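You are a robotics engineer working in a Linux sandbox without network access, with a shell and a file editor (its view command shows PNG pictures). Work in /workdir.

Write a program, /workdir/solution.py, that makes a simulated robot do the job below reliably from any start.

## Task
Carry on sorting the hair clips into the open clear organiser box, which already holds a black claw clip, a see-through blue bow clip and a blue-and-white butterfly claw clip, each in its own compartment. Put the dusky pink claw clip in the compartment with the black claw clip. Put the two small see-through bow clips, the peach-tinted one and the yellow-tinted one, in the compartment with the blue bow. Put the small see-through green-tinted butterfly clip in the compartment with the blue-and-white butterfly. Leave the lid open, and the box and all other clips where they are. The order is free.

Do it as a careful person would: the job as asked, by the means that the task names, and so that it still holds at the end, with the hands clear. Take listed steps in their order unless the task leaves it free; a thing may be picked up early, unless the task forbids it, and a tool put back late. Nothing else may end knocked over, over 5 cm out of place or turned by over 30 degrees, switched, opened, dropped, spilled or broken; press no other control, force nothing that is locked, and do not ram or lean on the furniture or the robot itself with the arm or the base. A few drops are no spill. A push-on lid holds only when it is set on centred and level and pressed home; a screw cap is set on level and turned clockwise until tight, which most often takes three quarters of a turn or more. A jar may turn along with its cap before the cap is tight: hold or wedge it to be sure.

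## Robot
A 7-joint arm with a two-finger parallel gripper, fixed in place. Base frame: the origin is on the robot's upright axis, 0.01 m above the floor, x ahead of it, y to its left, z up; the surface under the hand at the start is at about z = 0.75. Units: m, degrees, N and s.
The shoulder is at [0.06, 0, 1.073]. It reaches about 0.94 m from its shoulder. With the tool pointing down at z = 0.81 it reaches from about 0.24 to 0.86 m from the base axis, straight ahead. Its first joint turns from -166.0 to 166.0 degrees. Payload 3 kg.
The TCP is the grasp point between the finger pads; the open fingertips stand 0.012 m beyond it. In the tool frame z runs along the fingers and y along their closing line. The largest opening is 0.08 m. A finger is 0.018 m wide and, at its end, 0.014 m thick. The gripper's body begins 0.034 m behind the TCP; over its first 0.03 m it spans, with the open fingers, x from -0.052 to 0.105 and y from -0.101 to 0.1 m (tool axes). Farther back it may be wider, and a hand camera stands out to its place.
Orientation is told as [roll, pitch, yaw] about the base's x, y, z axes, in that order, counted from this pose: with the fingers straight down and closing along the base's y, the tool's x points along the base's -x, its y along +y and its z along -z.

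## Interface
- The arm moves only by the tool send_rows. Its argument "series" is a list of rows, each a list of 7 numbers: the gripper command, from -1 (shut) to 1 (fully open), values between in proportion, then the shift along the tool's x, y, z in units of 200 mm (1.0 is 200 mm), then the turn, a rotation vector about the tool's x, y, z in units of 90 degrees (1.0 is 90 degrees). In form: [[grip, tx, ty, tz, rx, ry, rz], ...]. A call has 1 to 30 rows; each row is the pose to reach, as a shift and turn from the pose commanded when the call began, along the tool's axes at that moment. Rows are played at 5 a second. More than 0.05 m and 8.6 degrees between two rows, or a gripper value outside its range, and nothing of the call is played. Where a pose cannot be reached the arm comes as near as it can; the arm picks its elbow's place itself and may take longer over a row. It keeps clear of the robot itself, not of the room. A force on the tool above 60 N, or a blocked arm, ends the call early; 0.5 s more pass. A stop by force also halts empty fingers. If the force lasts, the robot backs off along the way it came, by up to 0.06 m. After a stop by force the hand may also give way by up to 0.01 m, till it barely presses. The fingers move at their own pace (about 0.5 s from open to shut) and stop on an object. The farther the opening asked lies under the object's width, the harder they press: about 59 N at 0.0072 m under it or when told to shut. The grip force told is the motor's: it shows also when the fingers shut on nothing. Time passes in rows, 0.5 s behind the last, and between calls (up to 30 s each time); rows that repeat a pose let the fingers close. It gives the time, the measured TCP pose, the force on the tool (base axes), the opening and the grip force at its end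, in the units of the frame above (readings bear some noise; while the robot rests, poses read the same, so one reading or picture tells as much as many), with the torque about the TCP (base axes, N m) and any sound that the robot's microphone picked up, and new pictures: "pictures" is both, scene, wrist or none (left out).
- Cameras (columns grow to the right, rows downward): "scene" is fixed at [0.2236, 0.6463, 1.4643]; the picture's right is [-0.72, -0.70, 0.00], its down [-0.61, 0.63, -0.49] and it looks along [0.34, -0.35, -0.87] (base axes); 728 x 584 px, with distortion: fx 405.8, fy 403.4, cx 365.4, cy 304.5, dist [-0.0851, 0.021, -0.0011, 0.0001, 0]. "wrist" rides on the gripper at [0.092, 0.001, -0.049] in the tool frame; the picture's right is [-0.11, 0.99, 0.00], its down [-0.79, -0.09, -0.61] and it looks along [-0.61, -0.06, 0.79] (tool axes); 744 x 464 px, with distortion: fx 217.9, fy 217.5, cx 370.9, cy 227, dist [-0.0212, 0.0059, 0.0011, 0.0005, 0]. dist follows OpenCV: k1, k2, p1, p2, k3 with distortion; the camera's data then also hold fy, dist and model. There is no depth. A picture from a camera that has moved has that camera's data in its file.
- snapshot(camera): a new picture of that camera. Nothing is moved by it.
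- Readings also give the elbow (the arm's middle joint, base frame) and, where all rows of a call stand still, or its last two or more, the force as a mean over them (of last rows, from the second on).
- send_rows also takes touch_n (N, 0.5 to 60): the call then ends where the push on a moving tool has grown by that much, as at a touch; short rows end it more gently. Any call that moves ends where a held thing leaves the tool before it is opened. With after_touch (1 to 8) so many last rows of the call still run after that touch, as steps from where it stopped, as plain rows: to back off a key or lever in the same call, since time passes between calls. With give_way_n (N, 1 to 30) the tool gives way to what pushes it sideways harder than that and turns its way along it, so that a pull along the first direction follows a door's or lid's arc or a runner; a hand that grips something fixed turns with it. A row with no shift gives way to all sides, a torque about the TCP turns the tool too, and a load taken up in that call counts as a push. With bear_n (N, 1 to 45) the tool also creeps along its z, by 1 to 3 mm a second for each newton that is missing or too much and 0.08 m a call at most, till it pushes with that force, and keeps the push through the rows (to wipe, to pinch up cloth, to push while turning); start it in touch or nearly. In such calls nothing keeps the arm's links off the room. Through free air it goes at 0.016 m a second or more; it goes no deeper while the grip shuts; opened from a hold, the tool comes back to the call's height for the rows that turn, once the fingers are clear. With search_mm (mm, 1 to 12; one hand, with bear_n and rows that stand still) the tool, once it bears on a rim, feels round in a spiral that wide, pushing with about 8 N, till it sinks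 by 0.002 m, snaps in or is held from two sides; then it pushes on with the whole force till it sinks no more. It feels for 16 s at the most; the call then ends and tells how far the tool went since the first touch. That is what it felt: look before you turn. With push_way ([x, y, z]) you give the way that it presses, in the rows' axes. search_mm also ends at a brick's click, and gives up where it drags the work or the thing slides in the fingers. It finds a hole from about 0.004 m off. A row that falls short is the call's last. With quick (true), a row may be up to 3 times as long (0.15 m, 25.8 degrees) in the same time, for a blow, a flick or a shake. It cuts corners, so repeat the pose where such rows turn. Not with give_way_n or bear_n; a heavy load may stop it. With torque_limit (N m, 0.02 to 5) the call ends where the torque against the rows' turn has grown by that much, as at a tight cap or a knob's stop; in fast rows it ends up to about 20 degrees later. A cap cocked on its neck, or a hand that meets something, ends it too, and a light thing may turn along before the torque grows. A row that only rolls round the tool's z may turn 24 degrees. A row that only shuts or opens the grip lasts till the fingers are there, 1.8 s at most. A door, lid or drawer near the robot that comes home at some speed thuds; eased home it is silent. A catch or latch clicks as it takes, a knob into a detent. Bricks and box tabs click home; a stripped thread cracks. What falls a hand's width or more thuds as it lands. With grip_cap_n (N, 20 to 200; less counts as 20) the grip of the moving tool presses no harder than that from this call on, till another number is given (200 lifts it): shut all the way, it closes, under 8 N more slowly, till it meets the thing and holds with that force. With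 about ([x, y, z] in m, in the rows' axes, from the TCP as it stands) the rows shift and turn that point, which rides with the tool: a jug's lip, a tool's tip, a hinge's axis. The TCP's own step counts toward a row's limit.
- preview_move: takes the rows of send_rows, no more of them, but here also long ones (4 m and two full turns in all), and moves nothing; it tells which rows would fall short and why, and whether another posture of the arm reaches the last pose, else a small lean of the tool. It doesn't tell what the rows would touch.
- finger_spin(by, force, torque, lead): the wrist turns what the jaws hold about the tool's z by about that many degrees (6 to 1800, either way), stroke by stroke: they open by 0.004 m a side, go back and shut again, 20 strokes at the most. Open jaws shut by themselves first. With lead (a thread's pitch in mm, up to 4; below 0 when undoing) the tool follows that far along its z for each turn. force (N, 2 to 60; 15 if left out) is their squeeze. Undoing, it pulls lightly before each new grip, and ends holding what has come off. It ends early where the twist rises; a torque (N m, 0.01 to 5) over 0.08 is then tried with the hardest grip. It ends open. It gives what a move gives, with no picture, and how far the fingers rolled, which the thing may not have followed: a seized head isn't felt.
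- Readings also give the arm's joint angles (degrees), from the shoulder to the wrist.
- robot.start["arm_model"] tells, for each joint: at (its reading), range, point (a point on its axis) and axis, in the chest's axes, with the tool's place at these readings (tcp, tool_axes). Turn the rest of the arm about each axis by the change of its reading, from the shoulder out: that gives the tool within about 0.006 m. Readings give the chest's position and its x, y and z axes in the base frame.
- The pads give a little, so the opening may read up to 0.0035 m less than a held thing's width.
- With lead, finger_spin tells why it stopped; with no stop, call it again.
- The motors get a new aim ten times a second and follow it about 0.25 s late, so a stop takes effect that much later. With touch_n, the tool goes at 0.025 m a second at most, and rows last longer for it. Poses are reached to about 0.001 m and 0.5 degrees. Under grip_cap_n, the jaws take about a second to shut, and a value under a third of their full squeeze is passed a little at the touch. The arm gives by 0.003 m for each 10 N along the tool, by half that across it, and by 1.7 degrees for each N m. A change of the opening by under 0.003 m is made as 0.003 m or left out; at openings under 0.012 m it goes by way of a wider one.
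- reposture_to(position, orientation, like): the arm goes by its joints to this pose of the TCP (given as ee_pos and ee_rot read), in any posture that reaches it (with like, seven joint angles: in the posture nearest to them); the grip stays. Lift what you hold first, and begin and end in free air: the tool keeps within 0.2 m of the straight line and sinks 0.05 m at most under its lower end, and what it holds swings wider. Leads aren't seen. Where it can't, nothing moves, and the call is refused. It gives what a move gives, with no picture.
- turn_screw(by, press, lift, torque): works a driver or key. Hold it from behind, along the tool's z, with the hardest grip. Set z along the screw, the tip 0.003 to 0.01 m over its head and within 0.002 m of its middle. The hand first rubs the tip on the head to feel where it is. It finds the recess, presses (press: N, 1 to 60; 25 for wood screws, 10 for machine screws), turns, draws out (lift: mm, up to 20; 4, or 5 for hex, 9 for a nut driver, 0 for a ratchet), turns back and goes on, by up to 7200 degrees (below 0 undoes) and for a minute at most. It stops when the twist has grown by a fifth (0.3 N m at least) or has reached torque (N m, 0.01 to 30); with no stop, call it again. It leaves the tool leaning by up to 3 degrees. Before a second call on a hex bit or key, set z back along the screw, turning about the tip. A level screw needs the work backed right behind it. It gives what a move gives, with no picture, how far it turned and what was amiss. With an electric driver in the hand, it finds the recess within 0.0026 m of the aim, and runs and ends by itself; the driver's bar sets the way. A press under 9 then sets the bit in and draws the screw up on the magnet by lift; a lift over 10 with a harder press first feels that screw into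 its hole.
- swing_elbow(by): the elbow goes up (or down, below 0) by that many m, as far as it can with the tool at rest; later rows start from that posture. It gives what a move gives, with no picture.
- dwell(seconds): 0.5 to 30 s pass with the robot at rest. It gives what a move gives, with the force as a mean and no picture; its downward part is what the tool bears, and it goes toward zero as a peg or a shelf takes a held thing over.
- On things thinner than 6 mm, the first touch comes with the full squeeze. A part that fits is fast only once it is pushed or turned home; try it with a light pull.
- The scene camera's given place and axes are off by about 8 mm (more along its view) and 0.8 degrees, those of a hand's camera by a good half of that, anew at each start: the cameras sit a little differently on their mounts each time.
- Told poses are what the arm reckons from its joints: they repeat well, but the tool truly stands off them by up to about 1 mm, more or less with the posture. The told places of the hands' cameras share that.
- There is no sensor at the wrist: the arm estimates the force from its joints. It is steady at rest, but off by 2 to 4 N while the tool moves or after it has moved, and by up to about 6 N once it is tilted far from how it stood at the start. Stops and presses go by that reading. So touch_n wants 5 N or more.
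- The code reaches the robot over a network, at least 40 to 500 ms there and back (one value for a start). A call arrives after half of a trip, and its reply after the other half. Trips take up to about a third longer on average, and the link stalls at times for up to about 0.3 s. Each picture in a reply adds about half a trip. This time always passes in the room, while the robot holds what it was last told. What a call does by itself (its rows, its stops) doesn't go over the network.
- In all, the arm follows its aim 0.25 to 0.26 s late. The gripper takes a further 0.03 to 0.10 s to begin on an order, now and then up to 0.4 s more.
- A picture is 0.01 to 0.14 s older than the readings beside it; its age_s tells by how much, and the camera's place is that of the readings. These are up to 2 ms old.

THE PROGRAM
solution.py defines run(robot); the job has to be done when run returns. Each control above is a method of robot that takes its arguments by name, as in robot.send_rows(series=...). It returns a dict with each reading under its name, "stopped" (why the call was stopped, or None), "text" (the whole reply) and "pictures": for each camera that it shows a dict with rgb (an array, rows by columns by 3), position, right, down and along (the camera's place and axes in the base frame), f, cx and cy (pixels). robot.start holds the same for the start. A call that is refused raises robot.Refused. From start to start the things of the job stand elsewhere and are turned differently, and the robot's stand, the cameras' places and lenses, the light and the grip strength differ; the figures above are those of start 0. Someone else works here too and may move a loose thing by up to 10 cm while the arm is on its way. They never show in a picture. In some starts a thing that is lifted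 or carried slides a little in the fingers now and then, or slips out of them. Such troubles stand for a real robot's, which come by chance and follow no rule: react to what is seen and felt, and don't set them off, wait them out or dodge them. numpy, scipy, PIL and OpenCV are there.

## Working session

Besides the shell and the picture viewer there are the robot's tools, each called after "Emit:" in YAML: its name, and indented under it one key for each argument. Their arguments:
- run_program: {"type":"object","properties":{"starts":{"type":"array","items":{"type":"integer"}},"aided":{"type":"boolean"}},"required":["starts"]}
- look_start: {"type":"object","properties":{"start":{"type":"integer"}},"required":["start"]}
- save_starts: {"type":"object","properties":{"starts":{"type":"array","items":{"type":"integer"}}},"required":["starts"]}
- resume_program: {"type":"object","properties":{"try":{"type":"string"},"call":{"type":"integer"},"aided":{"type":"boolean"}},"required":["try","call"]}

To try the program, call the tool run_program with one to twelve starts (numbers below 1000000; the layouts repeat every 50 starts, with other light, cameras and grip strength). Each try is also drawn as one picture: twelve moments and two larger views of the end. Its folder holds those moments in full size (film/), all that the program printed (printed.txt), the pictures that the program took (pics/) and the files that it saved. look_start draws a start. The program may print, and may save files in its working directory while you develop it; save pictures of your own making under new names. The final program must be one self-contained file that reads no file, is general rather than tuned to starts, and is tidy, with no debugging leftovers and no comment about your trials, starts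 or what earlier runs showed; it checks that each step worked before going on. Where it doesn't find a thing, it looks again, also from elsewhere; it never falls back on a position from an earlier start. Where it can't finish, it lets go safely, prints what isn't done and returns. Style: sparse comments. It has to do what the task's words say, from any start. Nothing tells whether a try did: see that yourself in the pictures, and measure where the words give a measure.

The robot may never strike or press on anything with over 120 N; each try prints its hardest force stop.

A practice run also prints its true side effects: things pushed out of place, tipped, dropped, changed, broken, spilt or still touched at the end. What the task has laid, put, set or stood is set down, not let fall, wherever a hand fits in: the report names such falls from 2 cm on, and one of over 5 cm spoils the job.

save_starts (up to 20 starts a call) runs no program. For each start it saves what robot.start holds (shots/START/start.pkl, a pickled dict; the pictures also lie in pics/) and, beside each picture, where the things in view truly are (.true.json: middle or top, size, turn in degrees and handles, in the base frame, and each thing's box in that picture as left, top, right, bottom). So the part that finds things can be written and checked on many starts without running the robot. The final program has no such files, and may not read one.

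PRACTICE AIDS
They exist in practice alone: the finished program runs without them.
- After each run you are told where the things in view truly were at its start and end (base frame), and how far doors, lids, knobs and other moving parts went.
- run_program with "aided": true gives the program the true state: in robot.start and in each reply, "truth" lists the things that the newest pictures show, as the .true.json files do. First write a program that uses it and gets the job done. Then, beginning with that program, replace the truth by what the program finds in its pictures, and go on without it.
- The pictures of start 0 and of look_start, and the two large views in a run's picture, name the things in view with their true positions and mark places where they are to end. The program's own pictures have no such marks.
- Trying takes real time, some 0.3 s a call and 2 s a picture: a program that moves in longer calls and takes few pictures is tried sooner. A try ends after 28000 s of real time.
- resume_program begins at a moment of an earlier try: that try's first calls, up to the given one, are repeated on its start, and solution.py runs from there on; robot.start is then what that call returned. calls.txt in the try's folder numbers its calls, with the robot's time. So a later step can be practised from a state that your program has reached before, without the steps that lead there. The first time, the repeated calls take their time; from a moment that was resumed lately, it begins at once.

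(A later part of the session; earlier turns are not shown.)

Emit:
run_program:
  starts: [40,41,42,43,44,45,46,47,48,49]

```text
start 40: the program ran to its end; ended at 669 s after 362 calls; force stops 1, the hardest at 60 N; side effects: none; picture: runs/050_start40/film.png
truly, at the start (base frame, m): pink claw hair clip middle [0.696, 0.38, 0.768], turned -33.0 degrees; organiser box first compartment top [0.828, 0.283, 0.765], turned -106.0 degrees; peach bow hair clip middle [0.602, 0.431, 0.768], turned -171.0 degrees; organiser box third compartment top [0.808, 0.211, 0.765], turned -106.0 degrees; green butterfly hair clip middle [0.634, 0.53, 0.768], turned -95.0 degrees; organiser box fifth compartment top [0.788, 0.138, 0.765], turned -106.0 degrees; yellow bow hair clip middle [0.575, 0.259, 0.768], turned 62.0 degrees
truly, at the end (base frame, m): pink claw hair clip middle [0.817, 0.281, 0.781], turned -26.0 degrees; organiser box first compartment top [0.826, 0.284, 0.765], turned -105.0 degrees; peach bow hair clip middle [0.802, 0.212, 0.771], turned -151.0 degrees; organiser box third compartment top [0.807, 0.212, 0.765], turned -105.0 degrees; organiser box fifth compartment top [0.787, 0.139, 0.765], turned -105.0 degrees; yellow bow hair clip middle [0.779, 0.22, 0.771], turned -104.0 degrees; pink claw hair clip jaw middle [0.822, 0.294, 0.781], turned to -0.0 degrees (shut 0.0, open 52.0); black claw hair clip jaw middle [0.856, 0.275, 0.779], turned to -0.0 degrees (shut 0.0, open 52.0); black claw hair clip middle [0.854, 0.276, 0.77], turned -124.0 degrees; blue bow hair clip middle [0.825, 0.208, 0.777], turned -113.0 degrees; clear organiser box middle [0.799, 0.194, 0.789], turned -105.0 degrees; blue bow hair clip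 jaw middle [0.828, 0.21, 0.772], turned to -0.0 degrees (shut 0.0, open 24.0); yellow box handle middle [0.879, 0.173, 0.793], turned to 0.4 degrees (shut 0.0, open 90.0); organiser box lid middle [0.902, 0.166, 0.793], turned to 194.0 degrees (shut 0.0, open 194.0); blue butterfly claw hair clip jaw middle [0.802, 0.135, 0.788], turned to -0.0 degrees (shut 0.0, open 52.0); blue butterfly claw hair clip middle [0.801, 0.134, 0.774], turned -125.0 degrees
truly, parts that move: frosted flat hair clip jaw turns from 0 (shut) to 26 (open) degrees: -0 at the start, -0 to -0 on the way, -0 at the end; black flat hair clip jaw turns from 0 (shut) to 26 (open) degrees: -0 at the start, -0 to -0 on the way, -0 at the end; blue star hair clip jaw turns from 0 (shut) to 24 (open) degrees: -0 at the start, -0 to -0 on the way, -0 at the end; blue butterfly claw hair clip jaw turns from 0 (shut) to 52 (open) degrees: -0 at the start, -0 to -0 on the way, -0 at the end; yellow box handle turns from 0 (shut) to 90 (open) degrees: 0.3 at the start, 0.3 to 0.4 on the way, 0.4 at the end; organiser box lid turns from 0 (shut) to 194 (open) degrees: 194 at the start, 194 to 194 on the way, 194 at the end; black claw hair clip jaw turns from 0 (shut) to 52 (open) degrees: -0 at the start, -0 to -0 on the way, -0 at the end; organiser box latch turns from 0 (shut) to 100 (open) degrees: 70 at the start, 70 to 70 on the way, 70 at the end
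Trying again: the clip does not sit right in the fingers
Trying again: the clip does not sit right in the fingers
Trying again: the clip has slipped out
Trying again: the clip does not sit right in the fingers
Trying again: the clip does not sit right in the fingers
Trying again: the clip has slipped out
Trying again: the clip does not sit right in the fingers
Trying again: the fingers shut on nothing
Trying again: the clip has slipped out
Trying again: the clip does not sit right in the fingers
Trying again: the clip does not sit right in the fingers
Trying again: the clip has slipped out

start 41: the program ran to its end; ended at 273 s after 148 calls; force stops 0; side effects: none; picture: runs/050_start41/film.png
truly, at the start (base frame, m): pink claw hair clip middle [0.716, 0.188, 0.773], turned -20.0 degrees; organiser box first compartment top [0.828, 0.084, 0.77], turned -100.0 degrees; peach bow hair clip middle [0.576, 0.175, 0.774], turned -23.0 degrees; organiser box third compartment top [0.815, 0.01, 0.77], turned -100.0 degrees; green butterfly hair clip middle [0.726, 0.357, 0.774], turned -163.0 degrees; organiser box fifth compartment top [0.802, -0.064, 0.77], turned -100.0 degrees; yellow bow hair clip middle [0.578, 0.115, 0.774], turned 152.0 degrees; clear shell hair clip middle [0.656, 0.28, 0.774], turned -91.0 degrees
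truly, at the end (base frame, m): pink claw hair clip middle [0.819, 0.084, 0.781], turned -9.0 degrees; organiser box first compartment top [0.829, 0.084, 0.77], turned -100.0 degrees; peach bow hair clip middle [0.805, 0.014, 0.776], turned -9.0 degrees; organiser box third compartment top [0.815, 0.01, 0.77], turned -100.0 degrees; organiser box fifth compartment top [0.802, -0.064, 0.77], turned -100.0 degrees; yellow bow hair clip middle [0.806, 0.008, 0.787], turned 177.0 degrees; pink claw hair clip jaw middle [0.814, 0.088, 0.794], turned to -0.0 degrees (shut 0.0, open 52.0); black claw hair clip jaw middle [0.852, 0.08, 0.784], turned to -0.0 degrees (shut 0.0, open 52.0); black claw hair clip middle [0.849, 0.08, 0.775], turned -102.0 degrees; blue bow hair clip middle [0.834, 0.008, 0.783], turned -106.0 degrees; clear organiser box middle [0.809, -0.008, 0.795], turned -100.0 degrees; yellow box handle middle [0.89, -0.023, 0.798], turned to 0.4 degrees (shut 0.0, open 90.0); organiser box lid middle [0.914, -0.027, 0.799], turned to 194.0 degrees (shut 0.0, open 194.0); blue butterfly claw hair clip jaw middle [0.817, -0.067, 0.794], turned to -0.0 degrees (shut 0.0, open 52.0); blue butterfly claw hair clip middle [0.816, -0.067, 0.78], turned -120.0 degrees; frosted flat hair clip jaw middle [0.685, 0.008, 0.772], turned to -0.0 degrees (shut 0.0, open 26.0)
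truly, parts that move: pink claw hair clip jaw turns from 0 (shut) to 52 (open) degrees: -0 at the start, -0 to -0 on the way, -0 at the end; frosted flat hair clip jaw turns from 0 (shut) to 26 (open) degrees: -0 at the start, -0 to -0 on the way, -0 at the end; black flat hair clip jaw turns from 0 (shut) to 26 (open) degrees: -0 at the start, -0 to -0 on the way, -0 at the end; black claw hair clip jaw turns from 0 (shut) to 52 (open) degrees: -0 at the start, -0 to -0 on the way, -0 at the end; blue star hair clip jaw turns from 0 (shut) to 24 (open) degrees: -0 at the start, -0 to -0 on the way, -0 at the end; blue butterfly claw hair clip jaw turns from 0 (shut) to 52 (open) degrees: -0 at the start, -0 to -0 on the way, -0 at the end; yellow box handle turns from 0 (shut) to 90 (open) degrees: 0.3 at the start, 0.3 to 0.4 on the way, 0.4 at the end; organiser box lid turns from 0 (shut) to 194 (open) degrees: 194 at the start, 194 to 194 on the way, 194 at the end

start 42: the program ran to its end; ended at 639 s after 310 calls; force stops 0; side effects: none; picture: runs/050_start42/film.png
truly, at the start (base frame, m): pink claw hair clip middle [0.771, -0.117, 0.776], turned -66.0 degrees; peach bow hair clip middle [0.668, 0.023, 0.776], turned 116.0 degrees; organiser box third compartment top [0.746, -0.302, 0.773], turned -141.0 degrees; green butterfly hair clip middle [0.877, -0.01, 0.776], turned 28.0 degrees; organiser box fifth compartment top [0.689, -0.35, 0.773], turned -141.0 degrees; yellow bow hair clip middle [0.693, -0.194, 0.776], turned -94.0 degrees; silver bow hair clip middle [0.478, -0.206, 0.777], turned -39.0 degrees; cream spotted bow hair clip middle [0.533, -0.234, 0.779], turned -40.0 degrees; pink bear hair clip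 middle [0.574, -0.226, 0.778], turned -127.0 degrees; long pale pink hair clip middle [0.577, -0.254, 0.776], turned -37.0 degrees; black flat hair clip jaw middle [0.622, -0.233, 0.786], turned to -0.0 degrees (shut 0.0, open 26.0); blue star hair clip middle [0.606, -0.242, 0.776], turned -138.0 degrees; black flat hair clip middle [0.624, -0.24, 0.781], turned -76.0 degrees; lilac flower hair clip middle [0.6, -0.273, 0.783], turned -27.0 degrees
truly, at the end (base frame, m): pink claw hair clip middle [0.794, -0.255, 0.789], turned 129.0 degrees; organiser box first compartment top [0.805, -0.256, 0.773], turned -140.0 degrees; peach bow hair clip middle [0.743, -0.299, 0.779], turned 173.0 degrees; organiser box third compartment top [0.747, -0.303, 0.773], turned -140.0 degrees; organiser box fifth compartment top [0.69, -0.351, 0.773], turned -140.0 degrees; yellow bow hair clip middle [0.749, -0.286, 0.79], turned -50.0 degrees; pink claw hair clip jaw middle [0.805, -0.246, 0.788], turned to -0.0 degrees (shut 0.0, open 52.0); black claw hair clip jaw middle [0.823, -0.276, 0.787], turned to -0.0 degrees (shut 0.0, open 52.0); yellow bow hair clip jaw middle [0.745, -0.29, 0.79], turned to -0.0 degrees (shut 0.0, open 24.0); black claw hair clip middle [0.821, -0.274, 0.778], turned -141.0 degrees; blue bow hair clip middle [0.761, -0.317, 0.785], turned -149.0 degrees; clear organiser box middle [0.731, -0.313, 0.797], turned -140.0 degrees; yellow box handle middle [0.784, -0.377, 0.801], turned to 0.3 degrees (shut 0.0, open 90.0); organiser box lid middle [0.8, -0.396, 0.801], turned to 194.0 degrees (shut 0.0, open 194.0); blue butterfly claw hair clip jaw middle [0.699, -0.363, 0.796], turned to -0.0 degrees (shut 0.0, open 52.0); blue butterfly claw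 hair clip middle [0.699, -0.364, 0.783], turned -160.0 degrees
truly, parts that move: black flat hair clip jaw turns from 0 (shut) to 26 (open) degrees: -0 at the start, -0 to -0 on the way, -0 at the end; pink claw hair clip jaw turns from 0 (shut) to 52 (open) degrees: -0 at the start, -0 to -0 on the way, -0 at the end; clear shell hair clip jaw turns from 0 (shut) to 24 (open) degrees: -0 at the start, -0 to -0 on the way, -0 at the end; yellow bow hair clip jaw turns from 0 (shut) to 24 (open) degrees: -0 at the start, -0 to -0 on the way, -0 at the end; blue butterfly claw hair clip jaw turns from 0 (shut) to 52 (open) degrees: -0 at the start, -0 to -0 on the way, -0 at the end; black claw hair clip jaw turns from 0 (shut) to 52 (open) degrees: -0 at the start, -0 to -0 on the way, -0 at the end; yellow box handle turns from 0 (shut) to 90 (open) degrees: 0.3 at the start, 0.3 to 0.3 on the way, 0.3 at the end; organiser box lid turns from 0 (shut) to 194 (open) degrees: 194 at the start, 194 to 194 on the way, 194 at the end
Trying again: the fingers shut on nothing
Trying again: the clip has slipped out
Trying again: the clip has slipped out
Trying again: the clip does not sit right in the fingers
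Trying again: the clip does not sit right in the fingers
Trying again: the clip does not sit right in the fingers

start 43: the program ran to its end; ended at 284 s after 161 calls; force stops 0; side effects: green butterfly hair clip was let fall 3 cm into its place; picture: runs/050_start43/film.png
truly, at the start (base frame, m): pink claw hair clip middle [0.717, 0.344, 0.776], turned -21.0 degrees; organiser box first compartment top [0.801, 0.243, 0.773], turned -100.0 degrees; peach bow hair clip middle [0.707, 0.462, 0.776], turned -162.0 degrees; organiser box third compartment top [0.787, 0.169, 0.773], turned -100.0 degrees; green butterfly hair clip middle [0.59, 0.264, 0.776], turned -126.0 degrees; organiser box fifth compartment top [0.774, 0.095, 0.773], turned -100.0 degrees; yellow bow hair clip middle [0.68, 0.267, 0.776], turned -175.0 degrees; silver bow hair clip middle [0.485, 0.095, 0.777], turned -55.0 degrees; cream spotted bow hair clip middle [0.548, 0.113, 0.778], turned -8.0 degrees
truly, at the end (base frame, m): pink claw hair clip middle [0.793, 0.241, 0.779], turned -15.0 degrees; organiser box first compartment top [0.8, 0.242, 0.773], turned -100.0 degrees; peach bow hair clip middle [0.774, 0.176, 0.78], turned 171.0 degrees; organiser box third compartment top [0.787, 0.168, 0.773], turned -100.0 degrees; green butterfly hair clip middle [0.748, 0.096, 0.779], turned 156.0 degrees; organiser box fifth compartment top [0.774, 0.095, 0.773], turned -100.0 degrees; yellow bow hair clip middle [0.77, 0.167, 0.785], turned -74.0 degrees; pink claw hair clip jaw middle [0.793, 0.244, 0.792], turned to -0.0 degrees (shut 0.0, open 52.0); black claw hair clip jaw middle [0.829, 0.237, 0.787], turned to -0.0 degrees (shut 0.0, open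 52.0); black claw hair clip middle [0.827, 0.238, 0.778], turned -100.0 degrees; blue bow hair clip middle [0.805, 0.167, 0.785], turned -107.0 degrees; yellow bow hair clip jaw middle [0.775, 0.17, 0.783], turned to -0.0 degrees (shut 0.0, open 24.0); clear organiser box middle [0.781, 0.151, 0.797], turned -100.0 degrees; yellow box handle middle [0.862, 0.136, 0.801], turned to 0.3 degrees (shut 0.0, open 90.0); organiser box lid middle [0.886, 0.132, 0.801], turned to 194.0 degrees (shut 0.0, open 194.0); blue butterfly claw hair clip jaw middle [0.789, 0.091, 0.796], turned to -0.0 degrees (shut 0.0, open 52.0)
truly, parts that move: black flat hair clip jaw turns from 0 (shut) to 26 (open) degrees: -0 at the start, -0 to -0 on the way, -0 at the end; frosted flat hair clip jaw turns from 0 (shut) to 26 (open) degrees: -0 at the start, -0 to -0 on the way, -0 at the end; blue butterfly claw hair clip jaw turns from 0 (shut) to 52 (open) degrees: -0 at the start, -0 to -0 on the way, -0 at the end; yellow box handle turns from 0 (shut) to 90 (open) degrees: 0.3 at the start, 0.3 to 0.3 on the way, 0.3 at the end; organiser box lid turns from 0 (shut) to 194 (open) degrees: 194 at the start, 194 to 194 on the way, 194 at the end; black claw hair clip jaw turns from 0 (shut) to 52 (open) degrees: -0 at the start, -0 to -0 on the way, -0 at the end; organiser box latch turns from 0 (shut) to 100 (open) degrees: 70 at the start, 70 to 70 on the way, 70 at the end; blue bow hair clip jaw turns from 0 (shut) to 24 (open) degrees: -0 at the start, -0 to -0 on the way, -0 at the end

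start 44: the program ran to its end; ended at 367 s after 169 calls; force stops 0; side effects: none; picture: runs/050_start44/film.png
truly, at the start (base frame, m): pink claw hair clip middle [0.666, 0.298, 0.766], turned -26.0 degrees; organiser box first compartment top [0.766, 0.209, 0.763], turned -87.0 degrees; peach bow hair clip middle [0.678, 0.246, 0.766], turned 45.0 degrees; organiser box third compartment top [0.77, 0.134, 0.763], turned -87.0 degrees; green butterfly hair clip middle [0.694, 0.378, 0.766], turned 175.0 degrees; organiser box fifth compartment top [0.773, 0.059, 0.763], turned -87.0 degrees; yellow bow hair clip middle [0.675, 0.443, 0.766], turned -69.0 degrees
truly, at the end (base frame, m): pink claw hair clip middle [0.756, 0.206, 0.773], turned 1.0 degrees; organiser box first compartment top [0.766, 0.209, 0.763], turned -87.0 degrees; peach bow hair clip middle [0.762, 0.138, 0.769], turned 174.0 degrees; organiser box third compartment top [0.77, 0.134, 0.763], turned -87.0 degrees; green butterfly hair clip middle [0.756, 0.064, 0.768], turned -178.0 degrees; organiser box fifth compartment top [0.773, 0.059, 0.763], turned -87.0 degrees; yellow bow hair clip middle [0.773, 0.138, 0.779], turned -22.0 degrees; pink claw hair clip jaw middle [0.751, 0.21, 0.786], turned to -0.0 degrees (shut 0.0, open 52.0); black claw hair clip jaw middle [0.789, 0.21, 0.777], turned to -0.0 degrees (shut 0.0, open 52.0); black claw hair clip middle [0.787, 0.21, 0.768], turned -90.0 degrees; blue bow hair clip middle [0.789, 0.136, 0.776], turned -95.0 degrees; clear organiser box middle [0.767, 0.115, 0.787], turned -87.0 degrees; yellow box handle middle [0.85, 0.119, 0.791], turned to 0.3 degrees (shut 0.0, open 90.0); organiser box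 lid middle [0.875, 0.121, 0.791], turned to 194.0 degrees (shut 0.0, open 194.0); frosted flat hair clip jaw middle [0.666, 0.132, 0.765], turned to -0.0 degrees (shut 0.0, open 26.0); blue butterfly claw hair clip jaw middle [0.788, 0.059, 0.786], turned to -0.0 degrees (shut 0.0, open 52.0)
truly, parts that move: frosted flat hair clip jaw turns from 0 (shut) to 26 (open) degrees: -0 at the start, -0 to -0 on the way, -0 at the end; black flat hair clip jaw turns from 0 (shut) to 26 (open) degrees: -0 at the start, -0 to -0 on the way, -0 at the end; pink claw hair clip jaw turns from 0 (shut) to 52 (open) degrees: -0 at the start, -0 to -0 on the way, -0 at the end; blue butterfly claw hair clip jaw turns from 0 (shut) to 52 (open) degrees: -0 at the start, -0 to -0 on the way, -0 at the end; yellow box handle turns from 0 (shut) to 90 (open) degrees: 0.3 at the start, 0.3 to 0.3 on the way, 0.3 at the end; organiser box lid turns from 0 (shut) to 194 (open) degrees: 194 at the start, 194 to 194 on the way, 194 at the end; black claw hair clip jaw turns from 0 (shut) to 52 (open) degrees: -0 at the start, -0 to -0 on the way, -0 at the end; organiser box latch turns from 0 (shut) to 100 (open) degrees: 70 at the start, 70 to 70 on the way, 70 at the end
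Trying again: the fingers shut on nothing

start 45: the program ran to its end; ended at 496 s after 234 calls; force stops 0; side effects: green butterfly hair clip was let fall 4 cm into its place; picture: runs/050_start45/film.png
truly, at the start (base frame, m): pink claw hair clip middle [0.351, -0.662, 0.759], turned -108.0 degrees; organiser box first compartment top [0.27, -0.713, 0.755], turned -164.0 degrees; peach bow hair clip middle [0.41, -0.752, 0.759], turned 61.0 degrees; organiser box third compartment top [0.198, -0.735, 0.755], turned -164.0 degrees; green butterfly hair clip middle [0.521, -0.548, 0.759], turned -109.0 degrees; organiser box fifth compartment top [0.127, -0.756, 0.755], turned -164.0 degrees; yellow bow hair clip middle [0.357, -0.59, 0.759], turned 75.0 degrees; cream spotted bow hair clip middle [0.127, -0.524, 0.762], turned -92.0 degrees; pink bear hair clip middle [0.157, -0.552, 0.76], turned 178.0 degrees; long pale pink hair clip middle [0.136, -0.571, 0.759], turned -92.0 degrees; silver bow hair clip middle [0.079, -0.496, 0.759], turned -118.0 degrees; black flat hair clip jaw middle [0.18, -0.601, 0.766], turned to -0.0 degrees (shut 0.0, open 26.0); lilac flower hair clip middle [0.133, -0.6, 0.765], turned -81.0 degrees; blue star hair clip middle [0.161, -0.59, 0.759], turned 167.0 degrees; pink flat hair clip jaw middle [0.103, -0.589, 0.764], turned to -0.0 degrees (shut 0.0, open 26.0); black flat hair clip middle [0.174, -0.605, 0.761], turned -134.0 degrees
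truly, at the end (base frame, m): pink claw hair clip middle [0.266, -0.708, 0.762], turned -78.0 degrees; organiser box first compartment top [0.27, -0.713, 0.755], turned -164.0 degrees; peach bow hair clip middle [0.198, -0.725, 0.762], turned 148.0 degrees; organiser box third compartment top [0.198, -0.735, 0.755], turned -164.0 degrees; green butterfly hair clip middle [0.123, -0.741, 0.762], turned -158.0 degrees; organiser box fifth compartment top [0.127, -0.756, 0.755], turned -164.0 degrees; yellow bow hair clip middle [0.2, -0.727, 0.77], turned 75.0 degrees; pink claw hair clip jaw middle [0.269, -0.707, 0.775], turned to -0.0 degrees (shut 0.0, open 52.0); black claw hair clip jaw middle [0.279, -0.741, 0.77], turned to -0.0 degrees (shut 0.0, open 52.0); black claw hair clip middle [0.278, -0.739, 0.761], turned -162.0 degrees; blue bow hair clip middle [0.205, -0.752, 0.768], turned -171.0 degrees; yellow bow hair clip jaw middle [0.195, -0.726, 0.766], turned to -0.0 degrees (shut 0.0, open 24.0); clear organiser box middle [0.18, -0.737, 0.78], turned -164.0 degrees; yellow box handle middle [0.203, -0.816, 0.784], turned to 0.4 degrees (shut 0.0, open 90.0); organiser box lid middle [0.21, -0.84, 0.784], turned to 194.0 degrees (shut 0.0, open 194.0); frosted flat hair clip jaw middle [0.189, -0.624, 0.758], turned to -0.0 degrees (shut 0.0, open 26.0)
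truly, parts that move: black flat hair clip jaw turns from 0 (shut) to 26 (open) degrees: -0 at the start, -0 to -0 on the way, -0 at the end; pink flat hair clip jaw turns from 0 (shut) to 26 (open) degrees: -0 at the start, -0 to -0 on the way, -0 at the end; pink claw hair clip jaw turns from 0 (shut) to 52 (open) degrees: -0 at the start, -0 to -0 on the way, -0 at the end; black claw hair clip jaw turns from 0 (shut) to 52 (open) degrees: -0 at the start, -0 to -0 on the way, -0 at the end; frosted flat hair clip jaw turns from 0 (shut) to 26 (open) degrees: -0 at the start, -0 to -0 on the way, -0 at the end; clear shell hair clip jaw turns from 0 (shut) to 24 (open) degrees: -0 at the start, -0 to -0 on the way, -0 at the end; blue butterfly claw hair clip jaw turns from 0 (shut) to 52 (open) degrees: -0 at the start, -0 to -0 on the way, -0 at the end; yellow box handle turns from 0 (shut) to 90 (open) degrees: 0.3 at the start, 0.3 to 0.4 on the way, 0.4 at the end

start 46: the program ran to its end; ended at 334 s after 166 calls; force stops 0; side effects: none; picture: runs/050_start46/film.png
truly, at the start (base frame, m): pink claw hair clip middle [0.641, 0.425, 0.765], turned -18.0 degrees; organiser box first compartment top [0.727, 0.315, 0.762], turned -80.0 degrees; peach bow hair clip middle [0.513, 0.463, 0.766], turned -177.0 degrees; organiser box third compartment top [0.739, 0.241, 0.762], turned -80.0 degrees; green butterfly hair clip middle [0.638, 0.571, 0.766], turned -128.0 degrees; organiser box fifth compartment top [0.752, 0.167, 0.762], turned -80.0 degrees; yellow bow hair clip middle [0.657, 0.615, 0.766], turned 177.0 degrees; silver bow hair clip middle [0.486, 0.154, 0.766], turned -8.0 degrees; cream spotted bow hair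 clip middle [0.521, 0.217, 0.767], turned 21.0 degrees; pink flat hair clip jaw middle [0.584, 0.103, 0.771], turned to -0.0 degrees (shut 0.0, open 26.0); pink bear hair clip middle [0.56, 0.209, 0.767], turned -83.0 degrees; pink flat hair clip middle [0.577, 0.101, 0.765], turned -168.0 degrees; blue flat hair clip jaw middle [0.586, 0.095, 0.764], turned to -0.0 degrees (shut 0.0, open 26.0); blue flat hair clip middle [0.579, 0.09, 0.76], turned -145.0 degrees; long pale pink hair clip middle [0.583, 0.191, 0.765], turned 7.0 degrees; lilac flower hair clip middle [0.612, 0.194, 0.772], turned 18.0 degrees
truly, at the end (base frame, m): pink claw hair clip middle [0.718, 0.312, 0.768], turned 7.0 degrees; organiser box first compartment top [0.726, 0.315, 0.762], turned -80.0 degrees; peach bow hair clip middle [0.729, 0.242, 0.769], turned -156.0 degrees; organiser box third compartment top [0.739, 0.241, 0.762], turned -80.0 degrees; green butterfly hair clip middle [0.719, 0.16, 0.767], turned -83.0 degrees; organiser box fifth compartment top [0.752, 0.167, 0.762], turned -80.0 degrees; yellow bow hair clip middle [0.731, 0.235, 0.779], turned -170.0 degrees; pink claw hair clip jaw middle [0.717, 0.315, 0.782], turned to -0.0 degrees (shut 0.0, open 52.0); black claw hair clip jaw middle [0.752, 0.319, 0.776], turned to -0.0 degrees (shut 0.0, open 52.0); black claw hair clip middle [0.75, 0.319, 0.767], turned -83.0 degrees; blue bow hair clip middle [0.757, 0.246, 0.775], turned -89.0 degrees; clear organiser box middle [0.739, 0.222, 0.787], turned -80.0 degrees; yellow box handle middle [0.82, 0.236, 0.79], turned to 0.4 degrees (shut 0.0, open 90.0); organiser box lid middle [0.845, 0.241, 0.791], turned to 194.0 degrees (shut 0.0, open 194.0); blue butterfly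 claw hair clip jaw middle [0.767, 0.169, 0.786], turned to -0.0 degrees (shut 0.0, open 52.0); black flat hair clip jaw middle [0.606, 0.243, 0.77], turned to -0.0 degrees (shut 0.0, open 26.0)
truly, parts that move: pink flat hair clip jaw turns from 0 (shut) to 26 (open) degrees: -0 at the start, -0 to -0 on the way, -0 at the end; blue flat hair clip jaw turns from 0 (shut) to 26 (open) degrees: -0 at the start, -0 to -0 on the way, -0 at the end; frosted flat hair clip jaw turns from 0 (shut) to 26 (open) degrees: -0 at the start, -0 to -0 on the way, -0 at the end; blue butterfly claw hair clip jaw turns from 0 (shut) to 52 (open) degrees: -0 at the start, -0 to -0 on the way, -0 at the end; pink plush hair clip jaw turns from 0 (shut) to 24 (open) degrees: -0 at the start, -0 to -0 on the way, -0 at the end; yellow box handle turns from 0 (shut) to 90 (open) degrees: 0.3 at the start, 0.3 to 0.4 on the way, 0.4 at the end; organiser box lid turns from 0 (shut) to 194 (open) degrees: 194 at the start, 194 to 194 on the way, 194 at the end; black claw hair clip jaw turns from 0 (shut) to 52 (open) degrees: -0 at the start, -0 to -0 on the way, -0 at the end

start 47: the program ran to its end; ended at 967 s after 492 calls; force stops 0; side effects: green butterfly hair clip was let fall 3 cm into its place; picture: runs/050_start47/film.png
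truly, at the start (base frame, m): pink claw hair clip middle [0.74, 0.283, 0.76], turned -34.0 degrees; organiser box first compartment top [0.786, 0.179, 0.757], turned -86.0 degrees; peach bow hair clip middle [0.804, 0.376, 0.76], turned 124.0 degrees; organiser box third compartment top [0.791, 0.104, 0.757], turned -86.0 degrees; green butterfly hair clip middle [0.742, 0.429, 0.76], turned -108.0 degrees; organiser box fifth compartment top [0.796, 0.029, 0.757], turned -86.0 degrees; yellow bow hair clip middle [0.523, 0.17, 0.76], turned 60.0 degrees; silver bow hair clip middle [0.543, 0.059, 0.761], turned -37.0 degrees; cream spotted bow hair clip middle [0.567, 0.079, 0.763], turned -12.0 degrees; pink bear hair clip middle [0.598, 0.103, 0.762], turned -95.0 degrees; clear shell hair clip middle [0.656, 0.41, 0.761], turned -81.0 degrees
truly, at the end (base frame, m): pink claw hair clip middle [0.78, 0.176, 0.763], turned -2.0 degrees; organiser box first compartment top [0.786, 0.179, 0.757], turned -86.0 degrees; peach bow hair clip middle [0.786, 0.105, 0.762], turned 38.0 degrees; organiser box third compartment top [0.791, 0.104, 0.757], turned -86.0 degrees; green butterfly hair clip middle [0.766, 0.028, 0.762], turned 9.0 degrees; organiser box fifth compartment top [0.796, 0.029, 0.757], turned -86.0 degrees; yellow bow hair clip middle [0.775, 0.109, 0.769], turned 10.0 degrees; pink claw hair clip jaw middle [0.779, 0.179, 0.777], turned to -0.0 degrees (shut 0.0, open 52.0); black claw hair clip jaw middle [0.815, 0.18, 0.771], turned to -0.0 degrees (shut 0.0, open 52.0); black claw hair clip middle [0.813, 0.18, 0.762], turned -88.0 degrees; frosted flat hair clip jaw middle [0.69, 0.145, 0.759], turned to -0.0 degrees (shut 0.0, open 26.0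); frosted flat hair clip middle [0.692, 0.138, 0.755], turned -72.0 degrees; blue bow hair clip middle [0.809, 0.106, 0.77], turned -90.0 degrees; clear organiser box middle [0.789, 0.085, 0.781], turned -86.0 degrees; black flat hair clip jaw middle [0.65, 0.128, 0.764], turned to -0.0 degrees (shut 0.0, open 26.0); black flat hair clip middle [0.653, 0.121, 0.761], turned -47.0 degrees
truly, parts that move: black flat hair clip jaw turns from 0 (shut) to 26 (open) degrees: -0 at the start, -0 to -0 on the way, -0 at the end; frosted flat hair clip jaw turns from 0 (shut) to 26 (open) degrees: -0 at the start, -0 to -0 on the way, -0 at the end; blue star hair clip jaw turns from 0 (shut) to 24 (open) degrees: -0 at the start, -0 to -0 on the way, -0 at the end; lilac flower hair clip jaw turns from 0 (shut) to 24 (open) degrees: -0 at the start, -0 to -0 on the way, -0 at the end; blue butterfly claw hair clip jaw turns from 0 (shut) to 52 (open) degrees: -0 at the start, -0 to -0 on the way, -0 at the end; yellow box handle turns from 0 (shut) to 90 (open) degrees: 0.3 at the start, 0.3 to 0.4 on the way, 0.4 at the end; organiser box lid turns from 0 (shut) to 194 (open) degrees: 194 at the start, 194 to 194 on the way, 194 at the end; black claw hair clip jaw turns from 0 (shut) to 52 (open) degrees: -0 at the start, -0 to -0 on the way, -0 at the end
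Trying again: the clip has slipped out
Trying again: the clip does not show in its compartment
Not done: the yellow bow clip was not seen to end in its compartment.

start 48: the program ran to its end; ended at 256 s after 137 calls; force stops 0; side effects: green butterfly hair clip was let fall 3 cm into its place; picture: runs/050_start48/film.png
truly, at the start (base frame, m): pink claw hair clip middle [0.71, 0.336, 0.758], turned -21.0 degrees; organiser box first compartment top [0.79, 0.27, 0.755], turned -89.0 degrees; peach bow hair clip middle [0.548, 0.378, 0.758], turned -59.0 degrees; organiser box third compartment top [0.791, 0.195, 0.755], turned -89.0 degrees; green butterfly hair clip middle [0.537, 0.307, 0.758], turned -131.0 degrees; organiser box fifth compartment top [0.792, 0.12, 0.755], turned -89.0 degrees; yellow bow hair clip middle [0.635, 0.549, 0.758], turned -101.0 degrees; pink bear hair clip middle [0.584, 0.155, 0.76], turned -93.0 degrees; cream spotted bow hair clip middle [0.556, 0.126, 0.761], turned -4.0 degrees; cream spotted bow hair clip jaw middle [0.552, 0.128, 0.754], turned to -0.0 degrees (shut 0.0, open 24.0); silver bow hair clip middle [0.534, 0.098, 0.759], turned -40.0 degrees; black flat hair clip jaw middle [0.633, 0.182, 0.763], turned to -0.0 degrees (shut 0.0, open 26.0); blue star hair clip middle [0.622, 0.159, 0.759], turned -103.0 degrees; long pale pink hair clip middle [0.603, 0.134, 0.758], turned -3.0 degrees; black flat hair clip middle [0.637, 0.174, 0.761], turned -42.0 degrees; blue star hair clip jaw middle [0.619, 0.16, 0.754], turned to -0.0 degrees (shut 0.0, open 24.0)
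truly, at the end (base frame, m): pink claw hair clip middle [0.784, 0.269, 0.761], turned 1.0 degrees; organiser box first compartment top [0.79, 0.27, 0.755], turned -89.0 degrees; peach bow hair clip middle [0.781, 0.198, 0.761], turned -7.0 degrees; organiser box third compartment top [0.791, 0.195, 0.755], turned -89.0 degrees; green butterfly hair clip middle [0.775, 0.113, 0.768], turned 173.0 degrees; organiser box fifth compartment top [0.792, 0.12, 0.755], turned -89.0 degrees; yellow bow hair clip middle [0.785, 0.188, 0.77], turned 177.0 degrees; pink claw hair clip jaw middle [0.783, 0.271, 0.775], turned to -0.0 degrees (shut 0.0, open 52.0); black claw hair clip jaw middle [0.82, 0.27, 0.769], turned to -0.0 degrees (shut 0.0, open 52.0); black claw hair clip middle [0.818, 0.27, 0.76], turned -91.0 degrees; blue bow hair clip middle [0.81, 0.196, 0.767], turned -98.0 degrees; clear organiser box middle [0.788, 0.176, 0.779], turned -89.0 degrees; yellow bow hair clip jaw middle [0.785, 0.185, 0.766], turned to -0.0 degrees (shut 0.0, open 24.0); yellow box handle middle [0.871, 0.177, 0.783], turned to 0.4 degrees (shut 0.0, open 90.0); organiser box lid middle [0.896, 0.177, 0.783], turned to 194.0 degrees (shut 0.0, open 194.0); blue butterfly claw hair clip jaw middle [0.807, 0.119, 0.778], turned to -0.0 degrees (shut 0.0, open 52.0)
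truly, parts that move: cream spotted bow hair clip jaw turns from 0 (shut) to 24 (open) degrees: -0 at the start, -0 to -0 on the way, -0 at the end; black flat hair clip jaw turns from 0 (shut) to 26 (open) degrees: -0 at the start, -0 to -0 on the way, -0 at the end; blue star hair clip jaw turns from 0 (shut) to 24 (open) degrees: -0 at the start, -0 to -0 on the way, -0 at the end; frosted flat hair clip jaw turns from 0 (shut) to 26 (open) degrees: -0 at the start, -0 to -0 on the way, -0 at the end; blue butterfly claw hair clip jaw turns from 0 (shut) to 52 (open) degrees: -0 at the start, -0 to -0 on the way, -0 at the end; yellow box handle turns from 0 (shut) to 90 (open) degrees: 0.3 at the start, 0.3 to 0.4 on the way, 0.4 at the end; organiser box lid turns from 0 (shut) to 194 (open) degrees: 194 at the start, 194 to 194 on the way, 194 at the end; black claw hair clip jaw turns from 0 (shut) to 52 (open) degrees: -0 at the start, -0 to -0 on the way, -0 at the end

start 49: the program ran to its end; ended at 297 s after 165 calls; force stops 0; side effects: green butterfly hair clip was let fall 3 cm into its place; picture: runs/050_start49/film.png
truly, at the start (base frame, m): pink claw hair clip middle [0.687, 0.336, 0.758], turned -33.0 degrees; organiser box first compartment top [0.812, 0.233, 0.754], turned -99.0 degrees; peach bow hair clip middle [0.676, 0.221, 0.758], turned -99.0 degrees; organiser box third compartment top [0.8, 0.159, 0.754], turned -99.0 degrees; green butterfly hair clip middle [0.517, 0.252, 0.758], turned 111.0 degrees; organiser box fifth compartment top [0.789, 0.084, 0.754], turned -99.0 degrees; yellow bow hair clip middle [0.488, 0.464, 0.758], turned 156.0 degrees
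truly, at the end (base frame, m): pink claw hair clip middle [0.799, 0.233, 0.761], turned -11.0 degrees; organiser box first compartment top [0.809, 0.233, 0.754], turned -98.0 degrees; peach bow hair clip middle [0.794, 0.161, 0.762], turned -17.0 degrees; organiser box third compartment top [0.799, 0.159, 0.754], turned -98.0 degrees; green butterfly hair clip middle [0.773, 0.084, 0.768], turned 171.0 degrees; organiser box fifth compartment top [0.788, 0.085, 0.754], turned -98.0 degrees; yellow bow hair clip middle [0.769, 0.163, 0.761], turned 74.0 degrees; pink claw hair clip jaw middle [0.799, 0.235, 0.774], turned to -0.0 degrees (shut 0.0, open 52.0); black claw hair clip jaw middle [0.839, 0.228, 0.769], turned to -0.0 degrees (shut 0.0, open 52.0); black claw hair clip middle [0.837, 0.228, 0.76], turned -96.0 degrees; blue bow hair clip middle [0.817, 0.157, 0.767], turned -98.0 degrees; clear organiser box middle [0.793, 0.141, 0.779], turned -98.0 degrees; blue bow hair clip jaw middle [0.819, 0.16, 0.762], turned to -0.0 degrees (shut 0.0, open 24.0); yellow box handle middle [0.875, 0.129, 0.782], turned to 0.4 degrees (shut 0.0, open 90.0); organiser box lid middle [0.899, 0.126, 0.783], turned to 194.0 degrees (shut 0.0, open 194.0); blue butterfly claw hair clip jaw middle [0.803, 0.082, 0.778], turned to -0.0 degrees (shut 0.0, open 52.0)
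truly, parts that move: black flat hair clip jaw turns from 0 (shut) to 26 (open) degrees: -0 at the start, -0 to -0 on the way, -0 at the end; frosted flat hair clip jaw turns from 0 (shut) to 26 (open) degrees: -0 at the start, -0 to -0 on the way, -0 at the end; pink flat hair clip jaw turns from 0 (shut) to 26 (open) degrees: -0 at the start, -0 to -0 on the way, -0 at the end; blue star hair clip jaw turns from 0 (shut) to 24 (open) degrees: -0 at the start, -0 to -0 on the way, -0 at the end; blue butterfly claw hair clip jaw turns from 0 (shut) to 52 (open) degrees: -0 at the start, -0 to -0 on the way, -0 at the end; yellow box handle turns from 0 (shut) to 90 (open) degrees: 0.3 at the start, 0.3 to 0.4 on the way, 0.4 at the end; organiser box lid turns from 0 (shut) to 194 (open) degrees: 194 at the start, 194 to 194 on the way, 194 at the end; black claw hair clip jaw turns from 0 (shut) to 52 (open) degrees: -0 at the start, -0 to -0 on the way, -0 at the end
Trying again: the fingers shut on nothing
```

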